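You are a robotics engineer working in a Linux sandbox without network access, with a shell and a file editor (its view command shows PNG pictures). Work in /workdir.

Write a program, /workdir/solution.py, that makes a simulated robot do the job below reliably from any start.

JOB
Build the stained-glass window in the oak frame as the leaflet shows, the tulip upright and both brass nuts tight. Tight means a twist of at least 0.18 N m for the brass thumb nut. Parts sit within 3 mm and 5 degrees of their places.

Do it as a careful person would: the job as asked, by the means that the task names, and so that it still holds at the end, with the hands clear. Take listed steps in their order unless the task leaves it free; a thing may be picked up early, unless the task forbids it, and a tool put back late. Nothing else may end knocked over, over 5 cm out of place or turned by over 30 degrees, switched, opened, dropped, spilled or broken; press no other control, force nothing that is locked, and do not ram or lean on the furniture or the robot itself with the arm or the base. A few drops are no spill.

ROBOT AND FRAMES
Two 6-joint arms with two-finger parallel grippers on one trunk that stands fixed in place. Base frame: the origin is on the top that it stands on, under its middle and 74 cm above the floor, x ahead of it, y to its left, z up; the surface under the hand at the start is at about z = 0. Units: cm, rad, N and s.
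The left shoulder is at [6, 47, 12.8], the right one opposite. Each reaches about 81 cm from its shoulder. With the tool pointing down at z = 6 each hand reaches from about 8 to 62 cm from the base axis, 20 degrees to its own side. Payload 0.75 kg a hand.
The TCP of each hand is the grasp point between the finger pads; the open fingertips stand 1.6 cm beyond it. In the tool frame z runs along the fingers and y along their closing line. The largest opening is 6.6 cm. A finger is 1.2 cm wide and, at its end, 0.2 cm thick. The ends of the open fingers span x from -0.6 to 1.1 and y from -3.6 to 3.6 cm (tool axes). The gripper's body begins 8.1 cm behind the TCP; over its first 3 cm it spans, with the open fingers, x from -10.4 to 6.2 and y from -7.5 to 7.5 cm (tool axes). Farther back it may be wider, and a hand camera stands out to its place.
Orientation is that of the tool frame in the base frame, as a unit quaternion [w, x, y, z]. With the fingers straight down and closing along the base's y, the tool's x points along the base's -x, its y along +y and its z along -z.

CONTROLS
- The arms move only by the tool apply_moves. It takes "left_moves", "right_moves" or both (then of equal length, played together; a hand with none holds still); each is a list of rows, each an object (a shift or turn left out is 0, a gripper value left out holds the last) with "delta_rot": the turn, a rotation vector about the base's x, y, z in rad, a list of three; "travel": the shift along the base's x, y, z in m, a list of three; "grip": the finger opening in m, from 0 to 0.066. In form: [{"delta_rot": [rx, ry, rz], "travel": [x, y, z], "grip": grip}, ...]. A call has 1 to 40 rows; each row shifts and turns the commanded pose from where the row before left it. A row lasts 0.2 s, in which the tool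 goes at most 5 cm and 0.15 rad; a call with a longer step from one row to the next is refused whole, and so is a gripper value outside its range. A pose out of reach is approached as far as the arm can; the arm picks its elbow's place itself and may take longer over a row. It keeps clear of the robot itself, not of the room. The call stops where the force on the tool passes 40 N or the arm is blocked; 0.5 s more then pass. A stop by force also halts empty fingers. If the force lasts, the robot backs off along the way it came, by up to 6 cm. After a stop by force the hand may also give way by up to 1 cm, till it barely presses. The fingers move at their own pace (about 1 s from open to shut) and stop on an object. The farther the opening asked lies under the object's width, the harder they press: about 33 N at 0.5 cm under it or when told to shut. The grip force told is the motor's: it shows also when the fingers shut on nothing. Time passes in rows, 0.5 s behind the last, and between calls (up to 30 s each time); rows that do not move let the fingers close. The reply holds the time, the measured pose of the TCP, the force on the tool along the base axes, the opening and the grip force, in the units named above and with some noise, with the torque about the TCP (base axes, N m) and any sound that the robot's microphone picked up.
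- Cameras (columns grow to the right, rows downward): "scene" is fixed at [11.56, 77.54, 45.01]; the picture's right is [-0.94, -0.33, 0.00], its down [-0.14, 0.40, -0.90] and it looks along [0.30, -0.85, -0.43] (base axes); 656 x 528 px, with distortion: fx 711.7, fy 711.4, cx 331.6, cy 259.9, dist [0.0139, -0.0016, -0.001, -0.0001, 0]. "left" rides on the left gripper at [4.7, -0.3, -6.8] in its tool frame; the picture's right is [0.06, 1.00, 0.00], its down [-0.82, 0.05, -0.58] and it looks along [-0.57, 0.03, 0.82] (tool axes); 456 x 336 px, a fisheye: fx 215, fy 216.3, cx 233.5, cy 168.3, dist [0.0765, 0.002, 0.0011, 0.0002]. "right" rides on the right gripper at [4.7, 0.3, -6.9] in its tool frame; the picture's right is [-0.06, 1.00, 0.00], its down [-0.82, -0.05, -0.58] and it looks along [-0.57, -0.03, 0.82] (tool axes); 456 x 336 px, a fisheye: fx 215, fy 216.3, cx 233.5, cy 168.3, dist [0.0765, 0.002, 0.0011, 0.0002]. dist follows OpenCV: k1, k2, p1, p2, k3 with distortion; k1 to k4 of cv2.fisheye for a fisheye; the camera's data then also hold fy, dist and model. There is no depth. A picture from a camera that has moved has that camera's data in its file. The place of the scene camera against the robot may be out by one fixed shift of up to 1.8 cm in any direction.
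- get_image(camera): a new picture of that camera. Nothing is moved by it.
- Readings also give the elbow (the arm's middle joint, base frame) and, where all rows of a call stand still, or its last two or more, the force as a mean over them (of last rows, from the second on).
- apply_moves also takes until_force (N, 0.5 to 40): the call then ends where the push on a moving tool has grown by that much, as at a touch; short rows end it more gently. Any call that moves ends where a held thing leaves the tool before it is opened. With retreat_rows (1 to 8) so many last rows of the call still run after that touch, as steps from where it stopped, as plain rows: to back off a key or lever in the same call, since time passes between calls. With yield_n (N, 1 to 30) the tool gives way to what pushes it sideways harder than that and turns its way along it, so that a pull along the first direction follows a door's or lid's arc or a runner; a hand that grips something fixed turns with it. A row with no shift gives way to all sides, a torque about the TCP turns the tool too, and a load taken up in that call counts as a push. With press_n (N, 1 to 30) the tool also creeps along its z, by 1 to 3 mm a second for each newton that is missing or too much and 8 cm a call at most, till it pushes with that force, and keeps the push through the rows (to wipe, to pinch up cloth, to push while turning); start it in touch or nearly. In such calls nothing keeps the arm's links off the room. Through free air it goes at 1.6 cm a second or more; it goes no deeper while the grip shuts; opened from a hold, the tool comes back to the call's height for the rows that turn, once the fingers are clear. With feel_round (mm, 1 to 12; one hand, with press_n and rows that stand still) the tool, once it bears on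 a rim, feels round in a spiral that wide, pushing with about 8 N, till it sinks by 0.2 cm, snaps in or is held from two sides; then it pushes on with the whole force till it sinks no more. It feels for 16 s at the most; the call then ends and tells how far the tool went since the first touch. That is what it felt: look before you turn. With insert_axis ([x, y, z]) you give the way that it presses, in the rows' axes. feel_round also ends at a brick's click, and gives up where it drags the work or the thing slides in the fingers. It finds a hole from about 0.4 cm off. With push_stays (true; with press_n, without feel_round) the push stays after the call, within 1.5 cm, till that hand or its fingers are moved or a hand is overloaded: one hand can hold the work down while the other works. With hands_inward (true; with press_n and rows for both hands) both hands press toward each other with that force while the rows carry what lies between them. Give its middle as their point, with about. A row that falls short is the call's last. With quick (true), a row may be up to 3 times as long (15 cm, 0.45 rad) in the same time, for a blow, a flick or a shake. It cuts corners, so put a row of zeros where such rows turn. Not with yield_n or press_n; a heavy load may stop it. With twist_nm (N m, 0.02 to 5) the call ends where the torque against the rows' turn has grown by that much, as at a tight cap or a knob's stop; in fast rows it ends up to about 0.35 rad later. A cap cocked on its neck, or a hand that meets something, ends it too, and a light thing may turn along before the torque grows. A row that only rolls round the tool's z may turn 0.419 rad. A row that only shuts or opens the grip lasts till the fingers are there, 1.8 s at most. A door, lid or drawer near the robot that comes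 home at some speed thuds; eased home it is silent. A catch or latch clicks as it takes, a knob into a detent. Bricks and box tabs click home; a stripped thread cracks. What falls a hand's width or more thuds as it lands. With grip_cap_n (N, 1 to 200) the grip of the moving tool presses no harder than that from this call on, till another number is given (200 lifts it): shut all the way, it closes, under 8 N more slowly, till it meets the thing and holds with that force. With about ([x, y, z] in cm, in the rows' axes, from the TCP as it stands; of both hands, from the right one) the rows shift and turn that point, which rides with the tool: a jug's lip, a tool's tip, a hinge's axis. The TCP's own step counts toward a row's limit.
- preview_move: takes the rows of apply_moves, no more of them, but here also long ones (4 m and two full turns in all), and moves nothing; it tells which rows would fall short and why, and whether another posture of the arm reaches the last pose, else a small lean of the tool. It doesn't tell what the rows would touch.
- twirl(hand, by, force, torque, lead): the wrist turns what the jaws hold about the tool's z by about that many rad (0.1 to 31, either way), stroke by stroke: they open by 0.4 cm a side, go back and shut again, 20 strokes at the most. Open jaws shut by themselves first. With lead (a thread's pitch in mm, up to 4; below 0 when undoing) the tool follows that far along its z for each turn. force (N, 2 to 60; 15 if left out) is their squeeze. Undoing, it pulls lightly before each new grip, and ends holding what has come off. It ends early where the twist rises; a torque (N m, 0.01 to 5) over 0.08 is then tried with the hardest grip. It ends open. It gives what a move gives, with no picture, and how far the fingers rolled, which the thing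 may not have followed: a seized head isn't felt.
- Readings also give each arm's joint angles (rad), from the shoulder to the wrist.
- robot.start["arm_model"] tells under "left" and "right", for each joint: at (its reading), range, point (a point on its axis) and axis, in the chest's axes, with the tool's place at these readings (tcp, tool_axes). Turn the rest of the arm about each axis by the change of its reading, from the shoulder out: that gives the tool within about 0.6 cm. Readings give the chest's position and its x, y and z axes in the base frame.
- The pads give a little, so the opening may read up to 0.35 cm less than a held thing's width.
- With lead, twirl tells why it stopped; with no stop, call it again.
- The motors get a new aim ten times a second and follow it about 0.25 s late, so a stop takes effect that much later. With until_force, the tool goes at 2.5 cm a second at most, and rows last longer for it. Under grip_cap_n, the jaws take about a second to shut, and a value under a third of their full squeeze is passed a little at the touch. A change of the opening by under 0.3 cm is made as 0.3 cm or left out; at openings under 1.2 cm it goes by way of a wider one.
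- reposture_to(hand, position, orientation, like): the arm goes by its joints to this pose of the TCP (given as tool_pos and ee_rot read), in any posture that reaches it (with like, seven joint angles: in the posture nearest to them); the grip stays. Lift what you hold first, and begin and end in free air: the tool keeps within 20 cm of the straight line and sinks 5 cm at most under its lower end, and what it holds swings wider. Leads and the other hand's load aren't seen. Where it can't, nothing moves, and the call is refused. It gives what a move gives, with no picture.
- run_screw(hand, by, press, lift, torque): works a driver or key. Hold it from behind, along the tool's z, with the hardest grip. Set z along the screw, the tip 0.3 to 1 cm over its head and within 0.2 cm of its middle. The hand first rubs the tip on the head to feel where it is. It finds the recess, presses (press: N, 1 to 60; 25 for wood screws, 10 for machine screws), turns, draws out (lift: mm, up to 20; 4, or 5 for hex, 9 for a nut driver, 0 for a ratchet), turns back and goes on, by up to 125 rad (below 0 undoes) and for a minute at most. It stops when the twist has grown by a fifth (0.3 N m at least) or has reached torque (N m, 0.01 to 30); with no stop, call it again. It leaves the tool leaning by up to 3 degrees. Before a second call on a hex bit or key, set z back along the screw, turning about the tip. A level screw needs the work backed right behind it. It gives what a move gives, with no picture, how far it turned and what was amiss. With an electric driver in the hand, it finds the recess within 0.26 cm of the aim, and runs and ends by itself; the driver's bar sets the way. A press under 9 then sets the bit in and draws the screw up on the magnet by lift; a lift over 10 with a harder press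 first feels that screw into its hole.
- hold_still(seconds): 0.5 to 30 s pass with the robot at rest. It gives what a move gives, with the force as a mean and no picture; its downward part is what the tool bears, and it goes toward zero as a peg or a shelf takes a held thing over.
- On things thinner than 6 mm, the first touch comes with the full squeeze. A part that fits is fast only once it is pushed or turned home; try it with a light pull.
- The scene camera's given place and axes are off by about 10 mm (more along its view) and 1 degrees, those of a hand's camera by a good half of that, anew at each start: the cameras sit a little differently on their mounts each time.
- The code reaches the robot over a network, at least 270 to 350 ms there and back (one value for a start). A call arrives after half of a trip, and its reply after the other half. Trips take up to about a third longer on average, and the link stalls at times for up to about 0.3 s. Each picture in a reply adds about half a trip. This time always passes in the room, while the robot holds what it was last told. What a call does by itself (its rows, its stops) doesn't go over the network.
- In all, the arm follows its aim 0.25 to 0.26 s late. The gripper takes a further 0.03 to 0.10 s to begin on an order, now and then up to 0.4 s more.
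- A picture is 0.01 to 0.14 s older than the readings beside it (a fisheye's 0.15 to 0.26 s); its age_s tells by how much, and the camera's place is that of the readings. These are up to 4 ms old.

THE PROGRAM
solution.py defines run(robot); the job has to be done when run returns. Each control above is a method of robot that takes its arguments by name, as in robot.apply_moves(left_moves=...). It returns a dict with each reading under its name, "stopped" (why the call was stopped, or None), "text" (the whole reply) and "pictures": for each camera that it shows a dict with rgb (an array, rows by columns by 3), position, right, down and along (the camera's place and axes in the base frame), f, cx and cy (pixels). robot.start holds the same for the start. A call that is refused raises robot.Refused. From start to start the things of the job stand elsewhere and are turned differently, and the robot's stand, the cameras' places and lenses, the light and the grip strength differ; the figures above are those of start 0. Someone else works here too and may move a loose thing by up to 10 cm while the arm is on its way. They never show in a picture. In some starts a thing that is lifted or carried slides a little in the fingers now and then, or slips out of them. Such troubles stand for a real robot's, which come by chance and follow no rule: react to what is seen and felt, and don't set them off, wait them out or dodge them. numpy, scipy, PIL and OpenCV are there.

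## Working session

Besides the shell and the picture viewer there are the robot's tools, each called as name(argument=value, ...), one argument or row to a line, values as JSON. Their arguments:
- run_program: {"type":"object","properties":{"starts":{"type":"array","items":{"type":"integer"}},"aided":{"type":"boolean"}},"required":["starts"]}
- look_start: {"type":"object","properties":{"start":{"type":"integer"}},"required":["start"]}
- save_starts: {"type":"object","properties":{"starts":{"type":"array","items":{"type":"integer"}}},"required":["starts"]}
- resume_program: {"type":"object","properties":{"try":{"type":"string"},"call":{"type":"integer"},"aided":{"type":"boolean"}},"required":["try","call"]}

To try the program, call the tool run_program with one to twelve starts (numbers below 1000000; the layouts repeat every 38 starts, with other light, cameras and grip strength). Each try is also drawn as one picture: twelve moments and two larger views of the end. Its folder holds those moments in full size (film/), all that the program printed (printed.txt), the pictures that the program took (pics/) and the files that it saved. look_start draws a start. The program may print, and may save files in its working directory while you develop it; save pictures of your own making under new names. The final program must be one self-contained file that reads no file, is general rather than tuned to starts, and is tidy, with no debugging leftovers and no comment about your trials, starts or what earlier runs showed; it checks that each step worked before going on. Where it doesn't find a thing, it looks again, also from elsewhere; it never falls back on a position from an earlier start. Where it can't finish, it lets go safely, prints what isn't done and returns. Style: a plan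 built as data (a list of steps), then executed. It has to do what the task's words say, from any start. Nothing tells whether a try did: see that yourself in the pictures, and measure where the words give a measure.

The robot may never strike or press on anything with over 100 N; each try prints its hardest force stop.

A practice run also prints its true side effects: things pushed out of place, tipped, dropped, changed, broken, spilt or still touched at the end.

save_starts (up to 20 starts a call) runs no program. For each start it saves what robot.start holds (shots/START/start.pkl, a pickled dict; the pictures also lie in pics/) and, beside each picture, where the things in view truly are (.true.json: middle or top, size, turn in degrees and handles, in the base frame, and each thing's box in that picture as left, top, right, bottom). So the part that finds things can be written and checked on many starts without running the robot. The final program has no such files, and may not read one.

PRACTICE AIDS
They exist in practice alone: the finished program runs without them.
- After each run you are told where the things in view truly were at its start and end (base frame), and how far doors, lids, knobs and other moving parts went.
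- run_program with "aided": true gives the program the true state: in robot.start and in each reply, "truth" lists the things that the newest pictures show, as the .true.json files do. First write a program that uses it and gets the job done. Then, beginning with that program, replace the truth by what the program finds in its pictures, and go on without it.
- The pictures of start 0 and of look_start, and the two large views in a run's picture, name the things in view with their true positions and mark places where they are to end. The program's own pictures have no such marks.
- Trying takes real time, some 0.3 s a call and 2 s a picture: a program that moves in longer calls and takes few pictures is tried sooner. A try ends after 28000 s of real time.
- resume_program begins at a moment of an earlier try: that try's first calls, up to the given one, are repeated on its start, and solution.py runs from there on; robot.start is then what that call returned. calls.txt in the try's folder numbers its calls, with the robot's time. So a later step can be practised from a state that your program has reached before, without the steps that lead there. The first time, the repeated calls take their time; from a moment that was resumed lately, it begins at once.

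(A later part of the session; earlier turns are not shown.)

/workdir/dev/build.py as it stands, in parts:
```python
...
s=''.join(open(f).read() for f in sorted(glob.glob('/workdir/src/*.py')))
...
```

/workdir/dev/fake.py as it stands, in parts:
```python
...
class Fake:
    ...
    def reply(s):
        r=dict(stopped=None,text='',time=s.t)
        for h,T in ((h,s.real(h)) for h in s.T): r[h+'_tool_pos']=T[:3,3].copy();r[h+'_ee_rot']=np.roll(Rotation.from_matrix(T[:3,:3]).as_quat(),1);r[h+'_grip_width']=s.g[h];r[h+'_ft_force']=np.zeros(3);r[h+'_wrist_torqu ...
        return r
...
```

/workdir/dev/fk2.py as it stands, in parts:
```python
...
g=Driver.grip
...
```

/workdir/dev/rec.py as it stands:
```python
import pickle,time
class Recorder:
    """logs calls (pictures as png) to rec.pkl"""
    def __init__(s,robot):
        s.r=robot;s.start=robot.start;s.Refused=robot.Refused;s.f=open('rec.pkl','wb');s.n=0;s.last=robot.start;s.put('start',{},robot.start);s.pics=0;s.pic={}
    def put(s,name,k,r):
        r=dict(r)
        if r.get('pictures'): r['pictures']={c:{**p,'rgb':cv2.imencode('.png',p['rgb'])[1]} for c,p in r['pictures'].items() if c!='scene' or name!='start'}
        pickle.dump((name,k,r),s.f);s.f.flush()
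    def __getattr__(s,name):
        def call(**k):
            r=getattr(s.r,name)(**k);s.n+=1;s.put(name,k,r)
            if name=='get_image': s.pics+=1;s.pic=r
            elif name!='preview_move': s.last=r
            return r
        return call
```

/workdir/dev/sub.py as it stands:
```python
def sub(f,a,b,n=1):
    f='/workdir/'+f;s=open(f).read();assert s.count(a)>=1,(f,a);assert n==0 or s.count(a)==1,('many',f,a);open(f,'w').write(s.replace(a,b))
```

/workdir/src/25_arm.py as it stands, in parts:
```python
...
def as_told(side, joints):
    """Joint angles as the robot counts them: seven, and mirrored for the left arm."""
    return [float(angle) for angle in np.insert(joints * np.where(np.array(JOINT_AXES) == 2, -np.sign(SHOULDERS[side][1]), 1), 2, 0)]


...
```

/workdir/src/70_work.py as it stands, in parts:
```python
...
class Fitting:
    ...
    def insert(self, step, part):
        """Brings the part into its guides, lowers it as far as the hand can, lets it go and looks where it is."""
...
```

```bash
cd /workdir; cat src/25_arm.py; cat dev/h_7.py; cat dev/fk2.py; cat dev/build.py
```

```text
# ---------------------------------------------------------------- the arms' geometry

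SHOULDERS = {'left': np.array([6.0, 47.0, 12.79]), 'right': np.array([6.0, -47.0, 12.79])}
UPPER_ARM, ELBOW_ANGLE, FOREARM, HAND = 30.594, 0.1974, 30.0, 19.98
LEAST_BEND, LEAST_RADIUS = 0.1326, 6.0
JOINT_AXES = (2, 1, 1, 2, 1, 2)
JOINT_PLACES = np.array([(0, 0, 0), (0, 0, 0), (UPPER_ARM * np.sin(ELBOW_ANGLE), 0, UPPER_ARM * np.cos(ELBOW_ANGLE)),
                         (0, 0, FOREARM), (0, 0, 0), (0, 0, HAND)])
WAIST, UPPER, FORE, ROLL, WRIST, TOOL = range(6)
LINK_WEIGHTS = ((UPPER, (1, 0, 17), 8.8), (FORE, (0, 0, 15), 7.8), (TOOL, (-1, 0, -12), 8.8))
SAG = np.array([0.0, 2.4, 2.0, 19.0, 7.0, 0.0]) * 1e-3
FRICTION, LOAD_FRICTION = np.array([2.2, 4.0, 5.2, 2.7, 2.1, 2.2]) * 1e-3, np.array([0, 1.2, 0, 0, 0, 0]) * 1e-3


def joint_limits(side):
    """The range that is used; toward the middle the waist ends where the arm would meet the trunk."""
    waist = (-1.31, 0.9) if side == 'left' else (-0.9, 1.31)
    return np.array([waist, (-1.3, 1.18), (0.36, 2.8), (-2.98, 2.98), (0.25, 2.14), (-2.98, 2.98)]).T


def link_poses(side, joints):
    """The six links' poses for rows of joint angles; the last is the tool's."""
    joints = np.atleast_2d(joints)
    steps = np.tile(np.eye(4), (6, len(joints), 1, 1))
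    for step, axis, angles, place in zip(steps, JOINT_AXES, joints.T, JOINT_PLACES):
        i, j = (axis + 1) % 3, (axis + 2) % 3
        step[:, i, i] = step[:, j, j] = np.cos(angles)
        step[:, j, i], step[:, i, j], step[:, :3, 3] = np.sin(angles), -np.sin(angles), place
    steps[0, :, :3, 3] = SHOULDERS[side]
    return np.stack(list(itertools.accumulate(steps, np.matmul)), 1)


def tool_pose(side, joints):
    return link_poses(side, joints)[0, TOOL]


def solve_joints(side, tools, least_bend=LEAST_BEND):
    """Joint angles for tool poses, elbow up and wrist bent forward.

    They may lie beyond the limits; the elbow does so the more, the farther a pose is out of reach.
    """
    wrist = tools[..., :3, 3] - HAND * tools[..., :3, 2] - SHOULDERS[side]
    waist, out = np.arctan2(wrist[..., 1], wrist[..., 0]), np.hypot(wrist[..., 0], wrist[..., 1])
    cosine = (norm(wrist) ** 2 - UPPER_ARM ** 2 - FOREARM ** 2) / (2 * UPPER_ARM * FOREARM)
    bend = np.arccos(np.clip(cosine, -1, np.cos(least_bend)))
    elbow = bend + ELBOW_ANGLE - np.maximum(cosine - np.cos(least_bend), 0) / np.sin(LEAST_BEND)
    lean = np.arctan2(out, wrist[..., 2]) - np.arctan2(FOREARM * np.sin(bend), UPPER_ARM + FOREARM * np.cos(bend))
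    cw, sw, cp, sp = np.cos(waist), np.sin(waist), np.cos(lean + bend), np.sin(lean + bend)
    forearm = np.stack([cw * cp, sw * cp, -sp, -sw, cw, 0 * cw, cw * sp, sw * sp, cp], -1).reshape(*cw.shape, 3, 3)
    rest = forearm @ tools[..., :3, :3]
    return np.stack([waist, lean - ELBOW_ANGLE, elbow, np.arctan2(rest[..., 1, 2], rest[..., 0, 2]),
                     np.arccos(rest[..., 2, 2].clip(-1, 1)), np.arctan2(rest[..., 2, 1], -rest[..., 2, 0])], -1)


def read_joints(side, tool):
    """The joint angles for a pose that the robot has told, even if the arm is all but stretched."""
    return solve_joints(side, tool, 0.0)


def as_told(side, joints):
    """Joint angles as the robot counts them: seven, and mirrored for the left arm."""
    return [float(angle) for angle in np.insert(joints * np.where(np.array(JOINT_AXES) == 2, -np.sign(SHOULDERS[side][1]), 1), 2, 0)]


def wrist_leeway(joints):
    """How much nearer the wrist may come to the waist's axis, on which the waist would have to spin."""
    lean = joints[..., UPPER]
    return UPPER_ARM * np.sin(lean + ELBOW_ANGLE) + FOREARM * np.sin(lean + joints[..., FORE]) - LEAST_RADIUS


def joint_room(side, joints):
    """How far the joints are from their nearest limit; 12 cm of the arm's reach count as a rad."""
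    low, high = joint_limits(side)
    bend = joints[..., FORE] - ELBOW_ANGLE
    spare = (UPPER_ARM + FOREARM) / 8 * (bend * np.abs(bend) - (low[FORE] - ELBOW_ANGLE) ** 2)
    room = np.minimum(joints - low, high - joints)
    room[..., FORE] = np.minimum(np.minimum(spare, wrist_leeway(joints) - 2.0) / 12, high[FORE] - joints[..., FORE])
    return room.min(-1)


def within_limits(side, joints):
    low, high = joint_limits(side)
    return joints.clip(low - 0.03, high + 0.03)


def joint_twists(links):
    """The twist, in the base frame, that each joint gives the tool per rad."""
    axes = np.array([link[:3, axis] for link, axis in zip(links, JOINT_AXES)])
    return np.c_[np.cross(links[:, :3, 3], axes), axes].T


def slackness(side, joints):
    """For rows of joint angles: how far each joint sags behind its command, and how far friction holds it back."""
    links, torque = link_poses(side, joints), np.zeros(np.atleast_2d(joints).shape)
    for link, centre, weight in LINK_WEIGHTS:
        at = carry(links[:, link], np.array([centre], float))[:, 0]
        for joint in range(link + 1):
            torque[:, joint] += weight * np.cross(links[:, joint, :3, JOINT_AXES[joint]], at - links[:, joint, :3, 3])[:, 2] / 100
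    return SAG * torque, FRICTION + LOAD_FRICTION * np.abs(torque)


def tool_reading(side, reply):
    return pose(Rotation.from_quat(np.roll(reply[side + '_ee_rot'], -1)).as_matrix(), reply[side + '_tool_pos'])


def camera_pose(picture):
    left, _, right = np.linalg.svd(np.array([picture['right'], picture['down'], picture['along']]).T)
    return pose(left @ right, picture['position'])
CAP=3800;DROPS={503:[1,5],662:[9],674:[9],680:[11],682:[12]}
plain_run=run
def wrap(o,name,before=None,after=None):
    f=getattr(o,name)
    def g(*a,**k):
        if before: before(*a)
        r=f(*a,**k)
        if after: after(r,*a)
        return r
    setattr(o,name,g)
def run(robot):
    robot=Recorder(robot)
    if robot.start.get('time',9)==0: B=Builder(robot);S=Spy(B);k0=None
    else: B,S,k0=resume(robot);k0=k0[0] if isinstance(k0,tuple) else k0
    D,H,F,E,W=B.driver,B.hands,B.fitting,B.eyes,B.world;cur={};N=lambda:robot.n+getattr(B,'n0',0);seen=[];troubles=[];lean=lambda a:round(np.arccos(-a.world()[2,2])/DEG)
    def truths(v,*a):
        for t in robot.pic.get('truth') or []:
            c=np.array(t['centre']);same=[o for o in seen if o['name']==t['name']]
            held=[a.load for a in W.arms if a.load and norm(a.load.middle()-c)<4 and a.load.name.split()[0] in t['name']]
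            if held: log('    held-err',N(),held[0].middle()-c,'tilt',t['tilt'],round(np.arccos(min(1,abs(held[0].world()[2,2])))/DEG));continue
            if t['name']=='oak frame' and B.frame.found: cur['fe']=B.frame.world()[:2,3]-c[:2]
            if not any(norm(c-o['centre'])<.25 and abs(o['tilt']-t['tilt'])<3 and abs(o['yaw']-t['yaw'])<2 for o in same):
                if S.on and 'nut' not in t['name'] or S.on and c[2]<20: log('    TRUTH',N(),t['name'],c,t['yaw'],t['tilt'])
                seen.append(t)
    wrap(E,'snap',after=truths)
    def moved(r,arm,*a):
        if 'sp' in cur and arm.load: m=F.miss(*cur['sp']);log('    at',N(),m[:,0].mean(),m[:,1],'z',m[:,2],'F',force(B,arm))
    wrap(D,'follow',after=moved)
    wrap(H,'reach',lambda t,p:log('  reach',N(),t.name,t.middle(),p.arm.side,'w',p.grip.width,'open',p.opening,'cost',p.cost,'askew',twist_of(invert(p.grip.tool)@p.tool)[3:]/DEG,'misses',len(t.failed_picks)))
    wrap(H,'shut_on',after=lambda r,t,p:log('  shut',N(),p.arm.opening,'lean',lean(p.arm),twist_of(p.arm.grip.tool@t.place)*[1,1,1,57,57,57]))
    wrap(H,'check_hold',after=lambda r,a:log('  hold',N(),a.opening,twist_of(a.load.place@a.grip.tool)*[1,1,1,57,57,57]))
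    wrap(H,'hand_over',lambda *a:log(' HANDOVER',N()));wrap(H,'put_down',lambda *a:log(' PUTDOWN',N(),a[1][:3,3]))
    wrap(B.survey,'search',lambda t:log(' SEARCH',N(),t.name,t.middle()),lambda r,t:log(' found',N(),t.middle(),t.world()[2,:3]))
    wrap(F,'insert',lambda s,p:(cur.pop('sp',0),dump(B,(cur['k'],'held'))))
    wrap(F,'bring_over',after=lambda r,s,p:(log(' over',N(),'release',r,'lean',lean(p.parent),'frame-err',cur.get('fe')),cur.update(sp=(s,p))))
    wrap(E,'go_to_see',after=lambda r,a,p,*x:S.on and log('  see',N(),a.side,r,norm(a.camera.world()[:3,3]-np.mean(p,0)),unit(a.camera.world()[:3,3]-np.mean(p,0))@B.frame.world()[:3,:3]))
    wrap(F,'next_aim',after=lambda r,s,p,t:log('   aim',len(t),r))
    wrap(E,'slide_of',after=lambda r,*a:r and log('   SLIDE',r))
    def timeout(*a):
        if robot.last['time']>globals().get('CAP',3000): raise TimeoutError
    wrap(E,'snap',timeout)
    wrap(F,'feel_stud',after=lambda r,*a:log('  stud',r))
    wrap(F,'locate',lambda *a:cur.pop('sp',0),lambda r,s,p,h:log(' located',N(),twist_of(invert(s.place)@p.place)*[1,1,1,57,57,57]))
    wrap(E,'try_out',after=lambda r,t,par,pl,*a:S.on and log('   try',t.name[:5],pl[:3,3],'%.2f'%r[0]))
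    wrap(F,'screw',lambda *a:dump(B,(cur['k'],'screw')))
    wrap(F,'stroke',after=lambda r,s,p,h,*a:log('  stroke',N(),p.arm.side,'lean',lean(p.arm),'h',h,'turned',r[0]/DEG,r[1],'asked',a[0]/DEG,cur.get('w'),[(t['foot_top_z'][0],t['yaw']) for t in robot.pic.get('truth') or [] if 'nut' in t['name'] and t['centre'][2]>20]))
    wrap(D,'grip',lambda a,o:cur.update(w=[] if o==0 else cur.get('w',[])+[a.opening,(D.stop or '')[40:70]]),lambda r,a,o:o==0 and cur.update(w=[a.opening,robot.last.get(a.side+'_grip_force')]))
    wrap(B.shifter,'drag',lambda p,e:log(' DRAG',N(),B.frame.world()[:2,3],p.tool[:3,3],e[:2,3]),lambda r,*a:log(' dragged',N(),B.frame.world()[:2,3],B.frame.world()[:2,0]))
    import re;NUMBER=int((re.findall(r'start(\d+)',os.getcwd()) or [0])[0]);todo=set();dropped=[];rng=np.random.default_rng(NUMBER);tr=D.travel;fo=D.follow
    log('NUMBER',NUMBER,os.getcwd())
    def travel(arm,goal):
        if arm.load and cur['k'] in todo:
            def follow(arm,joints,**o):
                D.follow=fo;todo.discard(cur['k']);fo(arm,joints[:max(2,int(len(joints)*rng.uniform(0.05,.6)))]);dropped.append(arm.load)
                log('DROP',N(),arm.load.name,arm.load.middle());D.play(arm,[{'grip':min(arm.opening+1.5,6.6)/100},{},{},{}]);D.play(arm,[{'grip':0},{}]);return False
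            D.follow=follow
        try: tr(arm,goal)
        finally: D.follow=fo
    D.travel=travel
    at=B.attempt
    def attempt(step):
        try: at(step)
        except Trouble as e: cur.pop('sp',0);log('TROUBLE',N(),e);troubles.append(f'{cur["k"]}@{N()}:{e}');dump(B,(cur['k'],'trouble'));raise
    B.attempt=attempt
    global print
    pr,print=print,lambda *a:None
    k=k0 or 0;cur['k']=-1
    try:
        if k0 is None: B.survey.run(robot.start);log('survey',[t.name for t in W.things if not t.known()])
        S.on=True
        todo.update(DROPS.get(NUMBER,()) if k0 is None else ())
        for k in range(k0 or 0,LAST if 'LAST' in globals() else 14):
            cur['k']=k;log('STEP',k,PLAN[k].part);dump(B,k);B.carry_out(PLAN[k])
        k+=1
    except Trouble as e: log('GIVE UP',e)
    except TimeoutError: log('TIMEOUT');troubles.insert(0,'TIMEOUT')
    except Exception:
        import traceback;log(traceback.format_exc());troubles.append('CRASH '+traceback.format_exc()[-45:])
    B.clear_hands();S.flush();log('END',k,troubles);pr('done',k,'t=%.0f cpu=%.0f'%(robot.last['time'],time.process_time()),[t[:50] for t in troubles[:12]])
import os,pickle,sys;_d='/workdir/tmp/start503';os.makedirs(_d,exist_ok=True);os.chdir(_d)
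exec(open('/workdir/solution.py').read());exec(open('/workdir/dev/fake.py').read())
sys.path.insert(0,'/workdir/dev');import lay2
I=int(sys.argv[1])
def srun(s,start):
    W,S=lay2.world_of(I)
    for a,b in zip(s.world.things,W.things):
        a.name=b.name
        if b.found: s.world.reset(a,None,b.place,np.zeros((6,6)))
    s.world.room=room_shapes(W.room[1][0].bounds[1,1],W.room[2][0].bounds[0,0],W.room[3][0].bounds[0,1])
    for a in s.world.arms: s.eyes.snap(a,start['pictures'][a.side])
Survey.search=lambda s,t:vars(t).update(missing=False,found=True);Eyes.slide_of=lambda *a:0;Survey.run=srun;Eyes.measure=lambda s,v,t,e=0:Fit(0,0,0,.8,50);Eyes.measure_fingers=lambda s,v:0
Face.find=lambda s,name,angles=(0,):(0.9,s.middle@shift(z=-PANE_HEIGHT/2))
g=Driver.grip
def grip(s,arm,o,**k): g(s,arm,o or s.w-.1,**k)
Driver.grip=grip;_co=Hands.reach
def co(s,t,p): s.driver.w=p.grip.width;_co(s,t,p)
Hands.reach=co;_st=Fitting.stroke
def st(s,step,pick,h,*a): s.driver.w=2.43;r=_st(s,step,pick,h,*a);return (r[0],False) if h>0 else (.1,True)
Fitting.stroke=st
_fs=Fitting.feel_stud;Fitting.feel_stud=lambda s,st,n,top:(_fs(s,st,n,top),top)[1]
open('log.txt','w');run(Fake(I))
"""build.py [dev hook files...] -> solution.py"""
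import glob,sys
s=''.join(open(f).read() for f in sorted(glob.glob('/workdir/src/*.py')))
for f in sys.argv[1:]: s+='\n\n'+open('/workdir/dev/'+f).read()
open('/workdir/solution.py','w').write(s);compile(s,'solution.py','exec');print(s.count('\n'),'lines')
```

```bash
cd /workdir; cat src/70_work.py
```

```text
# ---------------------------------------------------------------- taking and passing things

STRIP_WIDTHS, WEDGED_TILT = (0.9, 1.2), 5 * DEG


def across_strip(thing, grip):
    return thing.kind in (SHORT, LONG) and grip.width in STRIP_WIDTHS


def between_fingers(thing):
    """Whether a held thing, as it is thought to sit, reaches in between the pads."""
    pads = itertools.product((-0.1, 0.35, 0.8), np.linspace(-0.5, 0.5, 15) * thing.parent.opening, (0.0, 0.5, 1.0, 1.45))
    return thing.kind.shape.distance(carry(invert(thing.place), np.array(list(pads)))).min() < 0.1


class Mistaken(Trouble):
    """A thing is where it was thought to be, but rests otherwise."""


class Hands:
    """Takes things, passes them from hand to hand and lets them go."""

    def __init__(self, world, driver, eyes):
        self.world, self.driver, self.eyes = world, driver, eyes

    def in_hand(self, thing, *sigmas):
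        """A covariance for a held thing from deviations in the tool's axes."""
        to_thing = adjoint(invert(thing.place) @ shift(*PAD))
        return to_thing @ spread(*sigmas) @ to_thing.T

    def sighted(self, view, thing):
        """Looks whether a thing, and the stand that it rests in, are where they were."""
        ease, stand = min(len(thing.failed_picks), 3), thing.parent
        enough = 0.35 - 0.05 * ease if thing.kind is PANE else 0.42 - 0.02 * ease
        if isinstance(stand, Arm):
            return self.eyes.measure(view, thing).quality > enough - 0.15
        if stand is None:
            to_thing = adjoint(invert(pose(thing.place[:3, :3], thing.place[:3, 3] - thing.middle())))
            doubts = [to_thing @ spread(size, size, size / 4, size, size, 6 * size) @ to_thing.T for size in (0.1, 0.7)]
            return self.eyes.follow(view, thing, doubts, enough).quality > enough
        if self.eyes.follow(view, stand, (STAYED, NUDGED)).quality > 0.6:
            enough -= 0.15
        return self.eyes.measure(view, thing).quality > enough

    def require_same_side(self, view, strip):
        """Tells from near by whether a loose short strip lies flat or on edge, and makes sure that this was known."""
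        before, on_edge = self.world.save(), abs(strip.world()[2, 2]) > 0.7
        quality, state = self.eyes.suppose_there(strip, [view])
        self.world.restore(state)
        if quality > 0.4 and on_edge != (abs(strip.world()[2, 2]) > 0.7):
            raise Mistaken(f'the {strip.name} rests on another side')
        self.world.restore(before)

    def reach(self, thing, pick):
        """Brings the open fingers round a thing, looking at it on the way."""
        arm = pick.arm
        self.driver.grip(arm, pick.opening)
        self.driver.travel(arm, arm.joints_for(thing.world() @ pick.tool @ shift(z=-STAND_OFF)))
        for back in (STAND_OFF, 2.6):
            self.driver.glide(arm, thing.world() @ pick.tool @ shift(z=-back))
            view = self.eyes.snap(arm)
            self.eyes.measure_fingers(view)
            if back == STAND_OFF and thing.kind is SHORT and thing.parent is None and len(thing.failed_picks) % 3 != 2:
                self.require_same_side(view, thing)
            if not self.sighted(view, thing):
                self.world.blanks += [thing.middle()] * (thing.parent is None)
                raise Trouble(f'the {thing.name} is not seen where it was')
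        deeper = 0.12 * min(len(thing.failed_picks), 2) * (thing.parent is None)
        for _ in range(3):
            target = shift(z=-deeper) @ thing.world() @ pick.tool
            if not self.driver.glide(arm, target, 0.8) or norm(target[:3, 3] - arm.world()[:3, 3]) < 0.18:
                break
        if norm(target[:3, 3] - arm.world()[:3, 3]) > 0.6:
            raise Trouble(f'the fingers do not get round the {thing.name}')

    def shut_on(self, thing, pick):
        """Shuts the fingers; their gap tells whether they hold the thing."""
        arm, grip, stand = pick.arm, pick.grip, thing.parent
        self.driver.grip(arm, 0.0)
        least, most = STRIP_WIDTHS if across_strip(thing, grip) else (grip.width, grip.width)
        if not max(least - max(0.45, least / 5), EMPTY) < arm.opening < most + 0.1:
            raise Trouble(f'the fingers missed the {thing.name}')
        off = twist_of(invert(pick.tool) @ invert(thing.world()) @ arm.world()) * (1, 0, 1, 0, 1, 0)
        arm.load, arm.grip = thing, grip
        thing.home = (stand, thing.place) if stand and stand.kind else None
        self.world.reset(thing, arm, invert(grip.tool @ twisted(off)), np.zeros((6, 6)))
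        self.world.loosen(thing, self.in_hand(thing, 0.12, 0.03, 0.12, 1.0, 2.0, 1.0))
        if stand and stand.kind:
            self.world.loosen(stand, spread(0.3, 0.3, 0, 0, 0, 1.5))

    def grasp(self, thing, pick):
        """Takes hold of a thing; if that fails, the hand opens and draws back."""
        try:
            self.reach(thing, pick)
            self.shut_on(thing, pick)
        except Trouble as trouble:
            thing.failed_picks += (thing.world() @ pick.tool,)
            thing.missing = not isinstance(thing.parent, Arm) and not isinstance(trouble, Mistaken)
            self.driver.grip(pick.arm, pick.opening)
            self.back_off(pick.arm)
            raise

    def stands_by(self, thing):
        corners = carry(thing.world(), thing.kind.shape.corners)
        return [stand for stand in self.world.things
                if stand.kind in STANDS and stand.kind.shape.rough_distance(carry(invert(stand.world()), corners)).min() < 1]

    def comes_along(self, stand, thing, view):
        """Whether a stand has come up with a thing: its weight has tilted a long strip, or it is not seen on the table."""
        if thing.home:
            return thing.kind is LONG and abs(thing.world()[2, 2]) < np.cos(WEDGED_TILT)
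        seen = self.eyes.follow(view, stand, (STAYED, NUDGED))
        return seen.amount > 80 and seen.quality < 0.2

    def take(self, thing, pick):
        """Takes a thing and lifts it free; if it does not come, or not alone, the hand lets it be."""
        arm, parent, stands = pick.arm, thing.parent, self.stands_by(thing)
        self.driver.park(arm.other)
        clear = thing.middle()[2] + lift_for(thing)
        self.grasp(thing, pick)
        low = arm.world()
        for _ in range(3):
            self.driver.glide(arm, shift(z=clear - thing.middle()[2]) @ arm.world())
            view = self.check_hold(arm)
            if any(self.comes_along(stand, thing, view) for stand in stands):
                self.driver.glide(arm, low, 0.6)
                break
            if thing.middle()[2] > clear - 0.8:
                return
        if thing.middle()[2] < clear - 1.6:
            self.driver.relax(arm)
            self.let_go(arm, parent)
            thing.failed_picks += (arm.world(),)
            self.back_off(arm)
            self.world.lose(thing)
            raise Trouble(f'the {thing.name} does not come free')

    def feel_strip(self, arm):
        """A strip is wider than it is thick, so the fingers' gap tells which way round it is held."""
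        thing, grip, width = arm.load, arm.grip, STRIP_WIDTHS[int(arm.opening > 0.95)]
        if across_strip(thing, grip) and width != grip.width:
            middle = thing.kind.shape.middle
            quarter = shift(*middle) @ turn(X if thing.kind is SHORT else Z, np.pi / 2) @ shift(*-middle)
            seating = grip.seating if thing.kind is LONG else 0 if width < 1 else NEVER
            arm.grip = Grip(quarter @ grip.tool, width, grip.cost, seating)
            self.world.relabel(thing, invert(quarter))

    def check_hold(self, arm):
        """Looks where the held thing now sits in the fingers, and gives that view."""
        self.feel_strip(arm)
        view = self.eyes.snap(arm)
        self.see_held(view, arm.load)
        return view

    def see_held(self, view, thing):
        """Follows a held thing that may have slid in the fingers, and tells whether the view shows it well."""
        doubts = [self.in_hand(thing, move, 0, move, tilt, swing, tilt)
                  for move, tilt, swing in ((0.04, 0.2, 0.6), (0.35, 0.5, 7.0), (0.9, 0.5, 15.0))]
        if thing.kind is PANE and thing.parent.grip.width < 1:
            return view.arm is not thing.parent and self.see_motif(view, thing, doubts)
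        before = self.world.save()
        for count in (3, 2, 1):
            seen = self.eyes.follow(view, thing, doubts[:count])
            if count == 1 or between_fingers(thing):
                break
            self.world.restore(before)
        slide = self.eyes.slide_of(view, thing) if thing.kind is LONG and seen.quality > 0.45 else 0.0
        if slide:
            before, thing.place = self.world.save(), thing.place @ shift(z=slide)
            self.world.loosen(thing, spread(0, 0, 0.25, 0, 0, 0))
            slid = self.eyes.measure(view, thing)
            if slid.quality < seen.quality - 0.01 or (slid.quality - 0.4) * slid.amount < (seen.quality - 0.4) * seen.amount + 0.5:
                self.world.restore(before)
        return seen.quality > 0.45 and seen.amount > 6

    def see_motif(self, view, pane, doubts):
        """Finds a held pane by its motif, and then fits its edges as far as the motif bears that out."""
        stayed, _ = self.eyes.face([view], pane, pane.world(), 0.4).find(pane.name, np.array([-4, 0, 4]) * DEG)
        likeness, place = self.eyes.face([view], pane, pane.world(), 4.0).find(pane.name, np.arange(-60, 61, 5) * DEG)
        if likeness > max(stayed + 0.07, LIKE):
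            pane.place = invert(pane.parent.world()) @ place
            self.world.loosen(pane, doubts[1] / 2)
        before = self.world.save()
        for count in (2, 1):
            self.eyes.follow(view, pane, doubts[:count], 0.3 if likeness > LIKE else 0.45)
            fitted, _ = self.eyes.face([view], pane, pane.world(), 0.4).find(pane.name)
            if fitted > likeness - 0.1:
                return fitted > LIKE
            self.world.restore(before)
        return False

    def require_unmoved(self, thing, place):
        """Makes sure that a held thing still sits in the fingers about as it did."""
        slid = twist_of(shift(*-PAD) @ thing.place @ invert(place) @ shift(*PAD))
        if norm(slid[:3]) > 0.7 or norm(slid[3:]) > 8 * DEG:
            raise Trouble(f'the {thing.name} has slid in the fingers')

    def inspect(self, pane):
        """Looks at a held pane with the other hand's camera, for its own sees it only edge on."""
        arm, place, views = pane.parent, pane.place, []
        points = carry(pane.world(), PANE.shape.middle + 0.6 * (PANE.shape.corners - PANE.shape.middle))
        for _ in range(2):
            self.eyes.go_to_see(arm.other, points, (16, 32), (-20, 85), lambda backs: -25 * np.abs(backs @ pane.world()[:3, 1]),
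                                self.world.shapes([pane]), views)
            views.append(self.eyes.snap(arm.other))
            if self.see_held(views[-1], pane):
                break
        self.require_unmoved(pane, place)

    def held_grip(self, arm):
        return arm.grip._replace(tool=invert(arm.load.place))

    def let_go(self, arm, parent, room=0.8):
        thing, arm.load = arm.load, None
        self.world.attach(thing, parent)
        self.driver.grip(arm, opening_for(arm.grip, room))

    def back_off(self, arm, distance=STAND_OFF):
        """Draws the hand away, the clearest way between straight back and straight up."""
        tool, obstacles = arm.world(), self.world.obstacles(arm)
        ways = [unit(share * Z - (1 - share) * tool[:3, 2] + 0.01 * X) for share in (0, 0.25, 0.5, 0.75, 1)]
        paths = [straight(arm, tool, shift(*way * distance) @ tool) for way in ways]
        marks = []
        for joints in paths:
            gaps = clearance(arm, joints[1:], obstacles, cap=1.0)
            marks.append(gaps.min() + gaps.mean() + 20 * min(joint_room(arm.side, joints).min(), 0))
        self.driver.follow(arm, paced(arm.side, paths[np.argmax(marks)], 1.5, 0.09))

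    def hand_over(self, thing, pick, meeting):
        giver, taker = pick.arm.other, pick.arm
        self.driver.park(taker)
        self.driver.travel(giver, meeting)
        place = thing.place
        self.check_hold(giver)
        self.require_unmoved(thing, place)
        if thing.kind is PANE and giver.grip.width < 1:
            self.inspect(thing)
        self.grasp(thing, pick)
        giver.load = None
        self.driver.grip(giver, opening_for(giver.grip, 1.0))
        self.driver.glide(giver, giver.world() @ shift(z=-STAND_OFF))
        self.check_hold(taker)

    def put_down(self, arm, place):
        thing = arm.load
        self.driver.park(arm.other)
        self.driver.travel(arm, arm.joints_for(shift(z=STAND_OFF) @ place @ invert(thing.place)))
        self.check_hold(arm)
        for height in np.array([0.8, -0.15]) + tip_lift(place @ invert(thing.place)):
            self.driver.glide(arm, shift(z=height) @ place @ invert(thing.place), 0.7)
        self.let_go(arm, None, 1.0)
        self.world.reset(thing, None, place, spread(0.3, 0.3, 0.2, 3, 3, 3))
        self.back_off(arm)


# ---------------------------------------------------------------- fitting the parts

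LOOKS, PECKS_A_LOOK = 6, 4
FREE_PUSH, TOUCH_PUSH = 7.0, 7.5
AIMS = 0.03 * (np.indices((27, 27)).reshape(2, -1).T - 13)
CANTED, CREPT = spread(0.15, 0.15, 0.25, 6, 5, 3), spread(0.15, 0.15, 0, 0, 0, 0.7)
PITCH, NUT_START, NUT_FLATS = 0.1, 0.6, 2.33
RUN_DOWN_TWIST, TIGHT_TWIST = 0.22, 0.33


class Fitting:
    """Brings a held part into its place in the frame."""

    def __init__(self, world, driver, eyes, planner, hands, frame):
        self.world, self.driver, self.eyes, self.planner, self.hands = world, driver, eyes, planner, hands
        self.frame, self.turns = frame, 0.0

    def seat(self, step):
        height, place = step.place[2, 3], self.frame.world() @ step.place
        if step.action == 'stand':
            return Seat(place, BASE_TOP - height, 0)
        if step.part == SHORT.name:
            return Seat(place, POST_TOP + 0.6 - height, 7)
        if step.action == 'slide':
            return Seat(place, POST_TOP - height, 11 if height == BASE_TOP else 4)
        return Seat(place, STUD_TOP - height, 0)

    def built(self):
        return [thing for thing in self.world.things if thing.built]

    def see_frame(self, views):
        """Fits the frame and what stands in it to these views."""
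        fits = []
        for view in views:
            fits.append(self.eyes.follow(view, self.frame, (STAYED, NUDGED)))
            for thing in self.built():
                if thing.kind in (LONG, RAIL):
                    self.eyes.measure(view, thing)
        fits = [seen for seen in fits if seen.amount > 25]
        if fits and max(seen.quality for seen in fits) < 0.35:
            self.frame.missing = True
            raise Trouble('the frame is not seen where it was')

    def watch(self, part):
        """Looks at the held part and the frame with both cameras; gives the other's view and whether it shows the part."""
        own, other = self.hands.check_hold(part.parent), self.eyes.snap(part.parent.other)
        self.see_frame([own, other])
        return other, self.hands.see_held(other, part)

    def goal(self, step, part, height, aside=(0, 0)):
        """The tool's pose that holds the part so high over its place."""
        return self.frame.world() @ shift(*aside, height) @ step.place @ invert(part.place)

    def miss(self, step, part, joints=None):
        """Where the part's two lower ends are against their places, in the frame's axes; now or at those readings."""
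        ends = np.array([(x, 0, 0) for x in part.kind.shape.bounds[:, 0] * (part.kind is not NUT)])
        place = part.world() if joints is None else part.parent.tool_at(joints) @ part.place
        return carry(invert(self.frame.world() @ step.place) @ place, ends) - ends

    def height(self, step, part):
        return self.miss(step, part)[:, 2].mean()

    def bring_over(self, step, part):
        """Takes the part over its place, and gives the height at which it is to be let go."""
        arm, seat = part.parent, self.seat(step)
        cost, place, release = self.planner.placings(part, seat, arm, [self.hands.held_grip(arm)])[0]
        if not np.isfinite(cost):
            raise Trouble(f'the {part.name} cannot be seated as it is held')
        self.world.relabel(part, invert(invert(seat.place) @ place))
        self.driver.park(arm.other)
        self.driver.travel(arm, arm.joints_for(self.goal(step, part, seat.entry + HOVER)))
        return release

    def observe(self, step, part, release, earlier):
        """Takes the other camera to where it sees the part enter, otherwise than in the earlier views."""
        arm, seat = part.parent, self.seat(step)
        ends = part.kind.shape.bounds[:, 0] * (0.9 if part.kind is not NUT else 0)
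        spots = [(x, 0, 0.3) for x in ends] + [(0, 0, 5.5)] * (part.kind is PANE)
        points = carry(shift(z=seat.entry) @ seat.place, np.array(spots))
        own = unit(arm.camera.world()[:3, 3] - points.mean(0))
        keep_off = [shape for height in (seat.entry, (seat.entry + release) / 2, release)
                    for shape in arm.shapes(arm.joints_for(self.goal(step, part, height)))]
        face_on = 20 if step.action == 'slide' else 8 * (step.action != 'stand' and not earlier)
        self.driver.grip(arm.other, WIDEST)
        self.eyes.go_to_see(
            arm.other, points, (14, 38), (10, 65), lambda backs: 8 * (backs @ own) ** 2 - face_on * (backs @ seat.place[:3, 1]) ** 2,
            self.world.shapes([part]), earlier[-2:], keep_off)

    def hover(self, step, part, height, aim):
        for _ in range(4):
            self.driver.settle(part.parent, self.goal(step, part, height, aim), -Z)
            if np.abs(self.miss(step, part)[:, :2] - aim).max() < 0.07 or part.parent.push > FREE_PUSH + TOUCH_PUSH:
                break

    def press(self, step, part, level, aim):
        """Lowers the part slowly toward a level, and gives the height that it reaches."""
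        arm = part.parent
        way = straight(arm, arm.world(), self.goal(step, part, level, aim))
        self.driver.follow(arm, paced(arm.side, way, 0.5, 0.03), touching=True)
        return self.height(step, part)

    def feel_stud(self, step, nut, top):
        """Touches the stud's top with the nut's rim, and gives the height at which that happens."""
        aside = 0.75 * (invert(self.frame.world()) @ nut.parent.world())[:2, 1]
        self.hover(step, nut, top + 0.5, aside)
        touch = self.press(step, nut, top - 0.55, aside)
        self.driver.glide(nut.parent, self.goal(step, nut, top + 0.8, aside), 0.8)
        return np.clip(touch, top - 0.3, top + 0.3)

    def next_aim(self, step, part, touches):
        """Where the mouth most likely is, given the readings at which the part did not go in, each with its weight."""
        odds = np.exp(-0.5 * (norm(AIMS) / 0.15) ** 2)
        for joints, weight in touches:
            odds *= 1 - weight * np.exp(-0.5 * (norm(AIMS - self.miss(step, part, joints)[:, :2].mean(0)) / 0.07) ** 2)
        return AIMS[(np.exp(-0.5 * (norm(AIMS - AIMS[:, None]) / 0.06) ** 2) @ odds).argmax()]

    def goes_in(self, step, part, mouth, aim, touch):
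        """Lowers the part into the mouth. Tells whether it sank without a touch, and is then seen to be inside."""
        levels = mouth - np.array([0.55] if part.kind is NUT else [0.65, 1.2]) - 0.3 * (part.kind is SHORT)
        if not all(self.press(step, part, level, aim) < level + 0.24 and part.parent.push < touch for level in levels):
            return False
        held = part.place
        self.watch(part)
        self.hands.require_unmoved(part, held)
        miss = self.miss(step, part)
        return miss[:, 2].mean() < levels[-1] + 0.6 and miss[:, 2].max() < mouth - 0.2 and np.abs(miss.mean(0)[:2]).max() < 0.55

    def enter(self, step, part, release):
        """Pecks with the part at its guides' mouth until it goes in, and looks anew after every few pecks."""
        arm, held, views, touches = part.parent, part.place, [], []
        for look in range(LOOKS):
            mouth = self.seat(step).entry
            self.observe(step, part, release, views)
            view, seen = self.watch(part)
            views.append(view)
            self.hands.require_unmoved(part, held)
            if not seen and look < LOOKS / 2:
                continue
            self.driver.settle(arm, self.goal(step, part, mouth + 0.6), -Z)
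            touch = min(arm.push, FREE_PUSH) + TOUCH_PUSH
            self.watch(part)
            if part.kind is NUT:
                mouth = self.feel_stud(step, part, mouth)
            for _ in range(PECKS_A_LOOK):
                aim = self.next_aim(step, part, touches)
                self.hover(step, part, mouth + 0.35, aim)
                over = arm.joints
                if arm.push > touch:
                    mouth += 0.4
                elif self.goes_in(step, part, mouth, aim, touch):
                    return aim
                else:
                    touches += [(over, 0.7), (arm.joints, 0.35)]
                self.driver.glide(arm, self.goal(step, part, mouth + 0.8, aim), 0.8)
        raise Trouble(f'the {part.name} does not go in')

    def lower(self, step, part, height, aim):
        """Lowers the part in its guides a little at a time; if the hand is held up near the end, that will do."""
        top, seat, held = self.height(step, part), self.seat(step), part.place
        for level in np.linspace(top, height, int((top - height) / 2.0) + 2)[1:] if top > height else ():
            self.driver.glide(part.parent, self.goal(step, part, level, aim), 0.8)
            if self.height(step, part) > max(seat.drop, 1.2, level + 0.45):
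                raise Trouble(f'the {part.name} jams')
            if self.height(step, part) > level + 0.45:
                self.driver.relax(part.parent)
                break
        if part.kind is SHORT:
            self.hands.check_hold(part.parent)
            self.hands.require_unmoved(part, held)

    def insert(self, step, part):
        """Brings the part into its guides, lowers it as far as the hand can, lets it go and looks where it is."""
        arm, release = part.parent, self.bring_over(step, part)
        try:
            aim = self.enter(step, part, release)
            if part.kind is not NUT:
                self.lower(step, part, max(release, 0.35), aim)
        except Trouble:
            with contextlib.suppress(Trouble):
                if arm.load:
                    self.driver.glide(arm, shift(z=self.seat(step).entry + HOVER - self.height(step, part)) @ arm.world())
            if arm.load:
                raise
        top, self.turns = self.height(step, part), 0.0
        if arm.load:
            self.hands.let_go(arm, self.frame)
        self.world.loosen(self.frame, spread(0.05, 0.05, 0, 0, 0, 0.2))
        self.hands.back_off(arm)
        self.locate(step, part, [NUT_START] if part.kind is NUT else np.arange(0, max(top, 0) + 0.7, 0.6))

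    def locate(self, step, part, heights):
        """Looks at which of these heights over its place the part has come to rest; it is expected at the first."""
        doubt = spread(0.03, 0.03, 0.03, 0.05, 0.05, 1.5) if part.kind is LONG else spread(
            0.08, 0.08, 0.2, 6 if part.kind is SHORT else 1, 1, 1)
        self.world.reset(part, self.frame, shift(z=heights[0]) @ step.place, doubt)
        points = carry(part.world(), part.kind.shape.middle + 0.7 * (part.kind.shape.corners[::3] - part.kind.shape.middle))
        across, views, fresh = self.frame.world()[:3, 1], [], [self.eyes.snap(arm) for arm in self.world.arms]
        places = [shift(z=height) @ step.place for height in heights]
        for attempt in range(4):
            self.see_frame(fresh)
            views += fresh
            trials = [self.eyes.try_out(part, self.frame, place, doubt, views) for place in places]
            if attempt > 1 and part.kind is SHORT:
                trials += [self.eyes.try_out(part, self.frame, shift(z=0.8) @ place @ turn(Y, tilt * DEG), CANTED, views)
                           for place in places for tilt in (-30, -15, 15, 30)]
            marks = np.array([quality for quality, _ in trials]) - 0.1 * (np.arange(len(trials)) > 0)
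            if marks.argmax() == 0 and marks[0] > 0.5 - 0.05 * attempt or marks.max() > 0.4 and attempt > 1:
                self.world.restore(trials[marks.argmax()][1])
                if marks.argmax() > 0:
                    raise Trouble(f'the {part.name} has stuck above its place')
                return
            view = attempt < 3 and self.eyes.view_of(points, (15, 34), (5, 55), lambda backs: -12 * (backs @ across) ** 2,
                                                     self.world.shapes([part]), views[2:])
            fresh = [view] if view else []
        self.world.lose(part)
        raise Trouble(f'the {part.name} is not seen in its place')

    def stroke(self, step, pick, height, angle, twist):
        """Shuts the fingers on the nut and turns it clockwise. Gives how far, and whether it came to that twist."""
        arm = pick.arm

        def swing(first, last, level, **options):
            seat = self.frame.world() @ shift(z=level) @ step.place
            tools = np.array([seat @ turn(Z, -heading) @ pick.tool for heading in np.linspace(first, last, 20)])
            return self.driver.follow(arm, paced(arm.side, arm.joints_for(tools), 1.5, 0.13), **options)

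        def heading():
            offset = invert(self.frame.world() @ step.place) @ arm.world() @ invert(pick.tool)
            return (np.pi / 2 - np.arctan2(offset[1, 0], offset[0, 0])) % (2 * np.pi) - np.pi / 2

        swing(heading(), 0.0, height)
        self.driver.grip(arm, 0.0)
        gripped = abs(arm.opening - NUT_FLATS) < 0.35
        if gripped:
            swing(0.0, angle, max(height - PITCH * angle / (2 * np.pi), 0), touching=True, twist_nm=twist)
        turned, stop = heading(), self.driver.stop or ''
        self.driver.grip(arm, pick.opening)
        if not gripped:
            raise Trouble('the fingers missed the nut')
        return turned, 'torque' in stop

    def follow_nut(self, nut, view):
        """The strokes may make the frame creep over the table; where the rail hides it, the nut shows how far."""
        if self.eyes.shown(view, self.frame) < 25:
            self.world.loosen(self.frame, CREPT)
            self.eyes.measure(view, nut, 0.38)
        self.see_frame([view])

    def screw(self, step, nut):
        """Runs a nut down its stud, counting the turns, and tightens it until it stops stroke after stroke."""
        pick, angle = self.planner.stroke(nut, self.seat(step))
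        arm, stops = pick.arm, []
        self.driver.park(arm.other)
        try:
            self.hands.reach(nut, pick)
            while sum(stops[-5:]) < (3 if self.turns > 0.8 * NUT_START / PITCH else 5):
                if self.turns > NUT_START / PITCH + 3 or len(stops) > 100:
                    self.turns = 0.7 * NUT_START / PITCH
                    raise Trouble('the nut does not get tight')
                turned, stopped = self.stroke(step, pick, max(NUT_START - PITCH * self.turns, 0), angle,
                                              TIGHT_TWIST if any(stops[-1:]) else RUN_DOWN_TWIST)
                stops.append(stopped)
                self.turns += turned / (2 * np.pi)
                nut.place = shift(z=max(NUT_START - PITCH * self.turns, 0)) @ step.place
                if len(stops) % 3 == 2:
                    self.follow_nut(nut, self.eyes.snap(arm))
        except Trouble:
            self.frame.missing = True
            raise
        finally:
            self.hands.back_off(arm)
        self.locate(step, nut, [0.0, NUT_START + 0.1])
```

```bash
cd /workdir; python3 - <<'E'
import sys;sys.path.insert(0,'dev')
from sub import sub
sub('dev/fake.py',"r[h+'_grip_width']=s.g[h];","r[h+'_grip_width']=s.g[h];r[h+'_joint angles']=as_told(h,s.q[h]);")
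E
python3 dev/build.py rec.py ck.py h_7.py; rm -f tmp/start503/ck_*.pkl; (time python3 dev/fk2.py 3) 2>&1 | tail -8 &
cd dev; (time python3 ins.py x 026_start661 0,1) 2>&1 | tail -40; wait
```

```text
2963 lines

real	0m9.266s
user	0m6.259s
sys	0m0.304s
done 14 t=1517 cpu=99 ['1@45:the long strip has slipped out of the fingers', '5@186:the short strip has slipped out of the finge']

real	1m1.127s
user	1m36.918s
sys	0m2.438s
```

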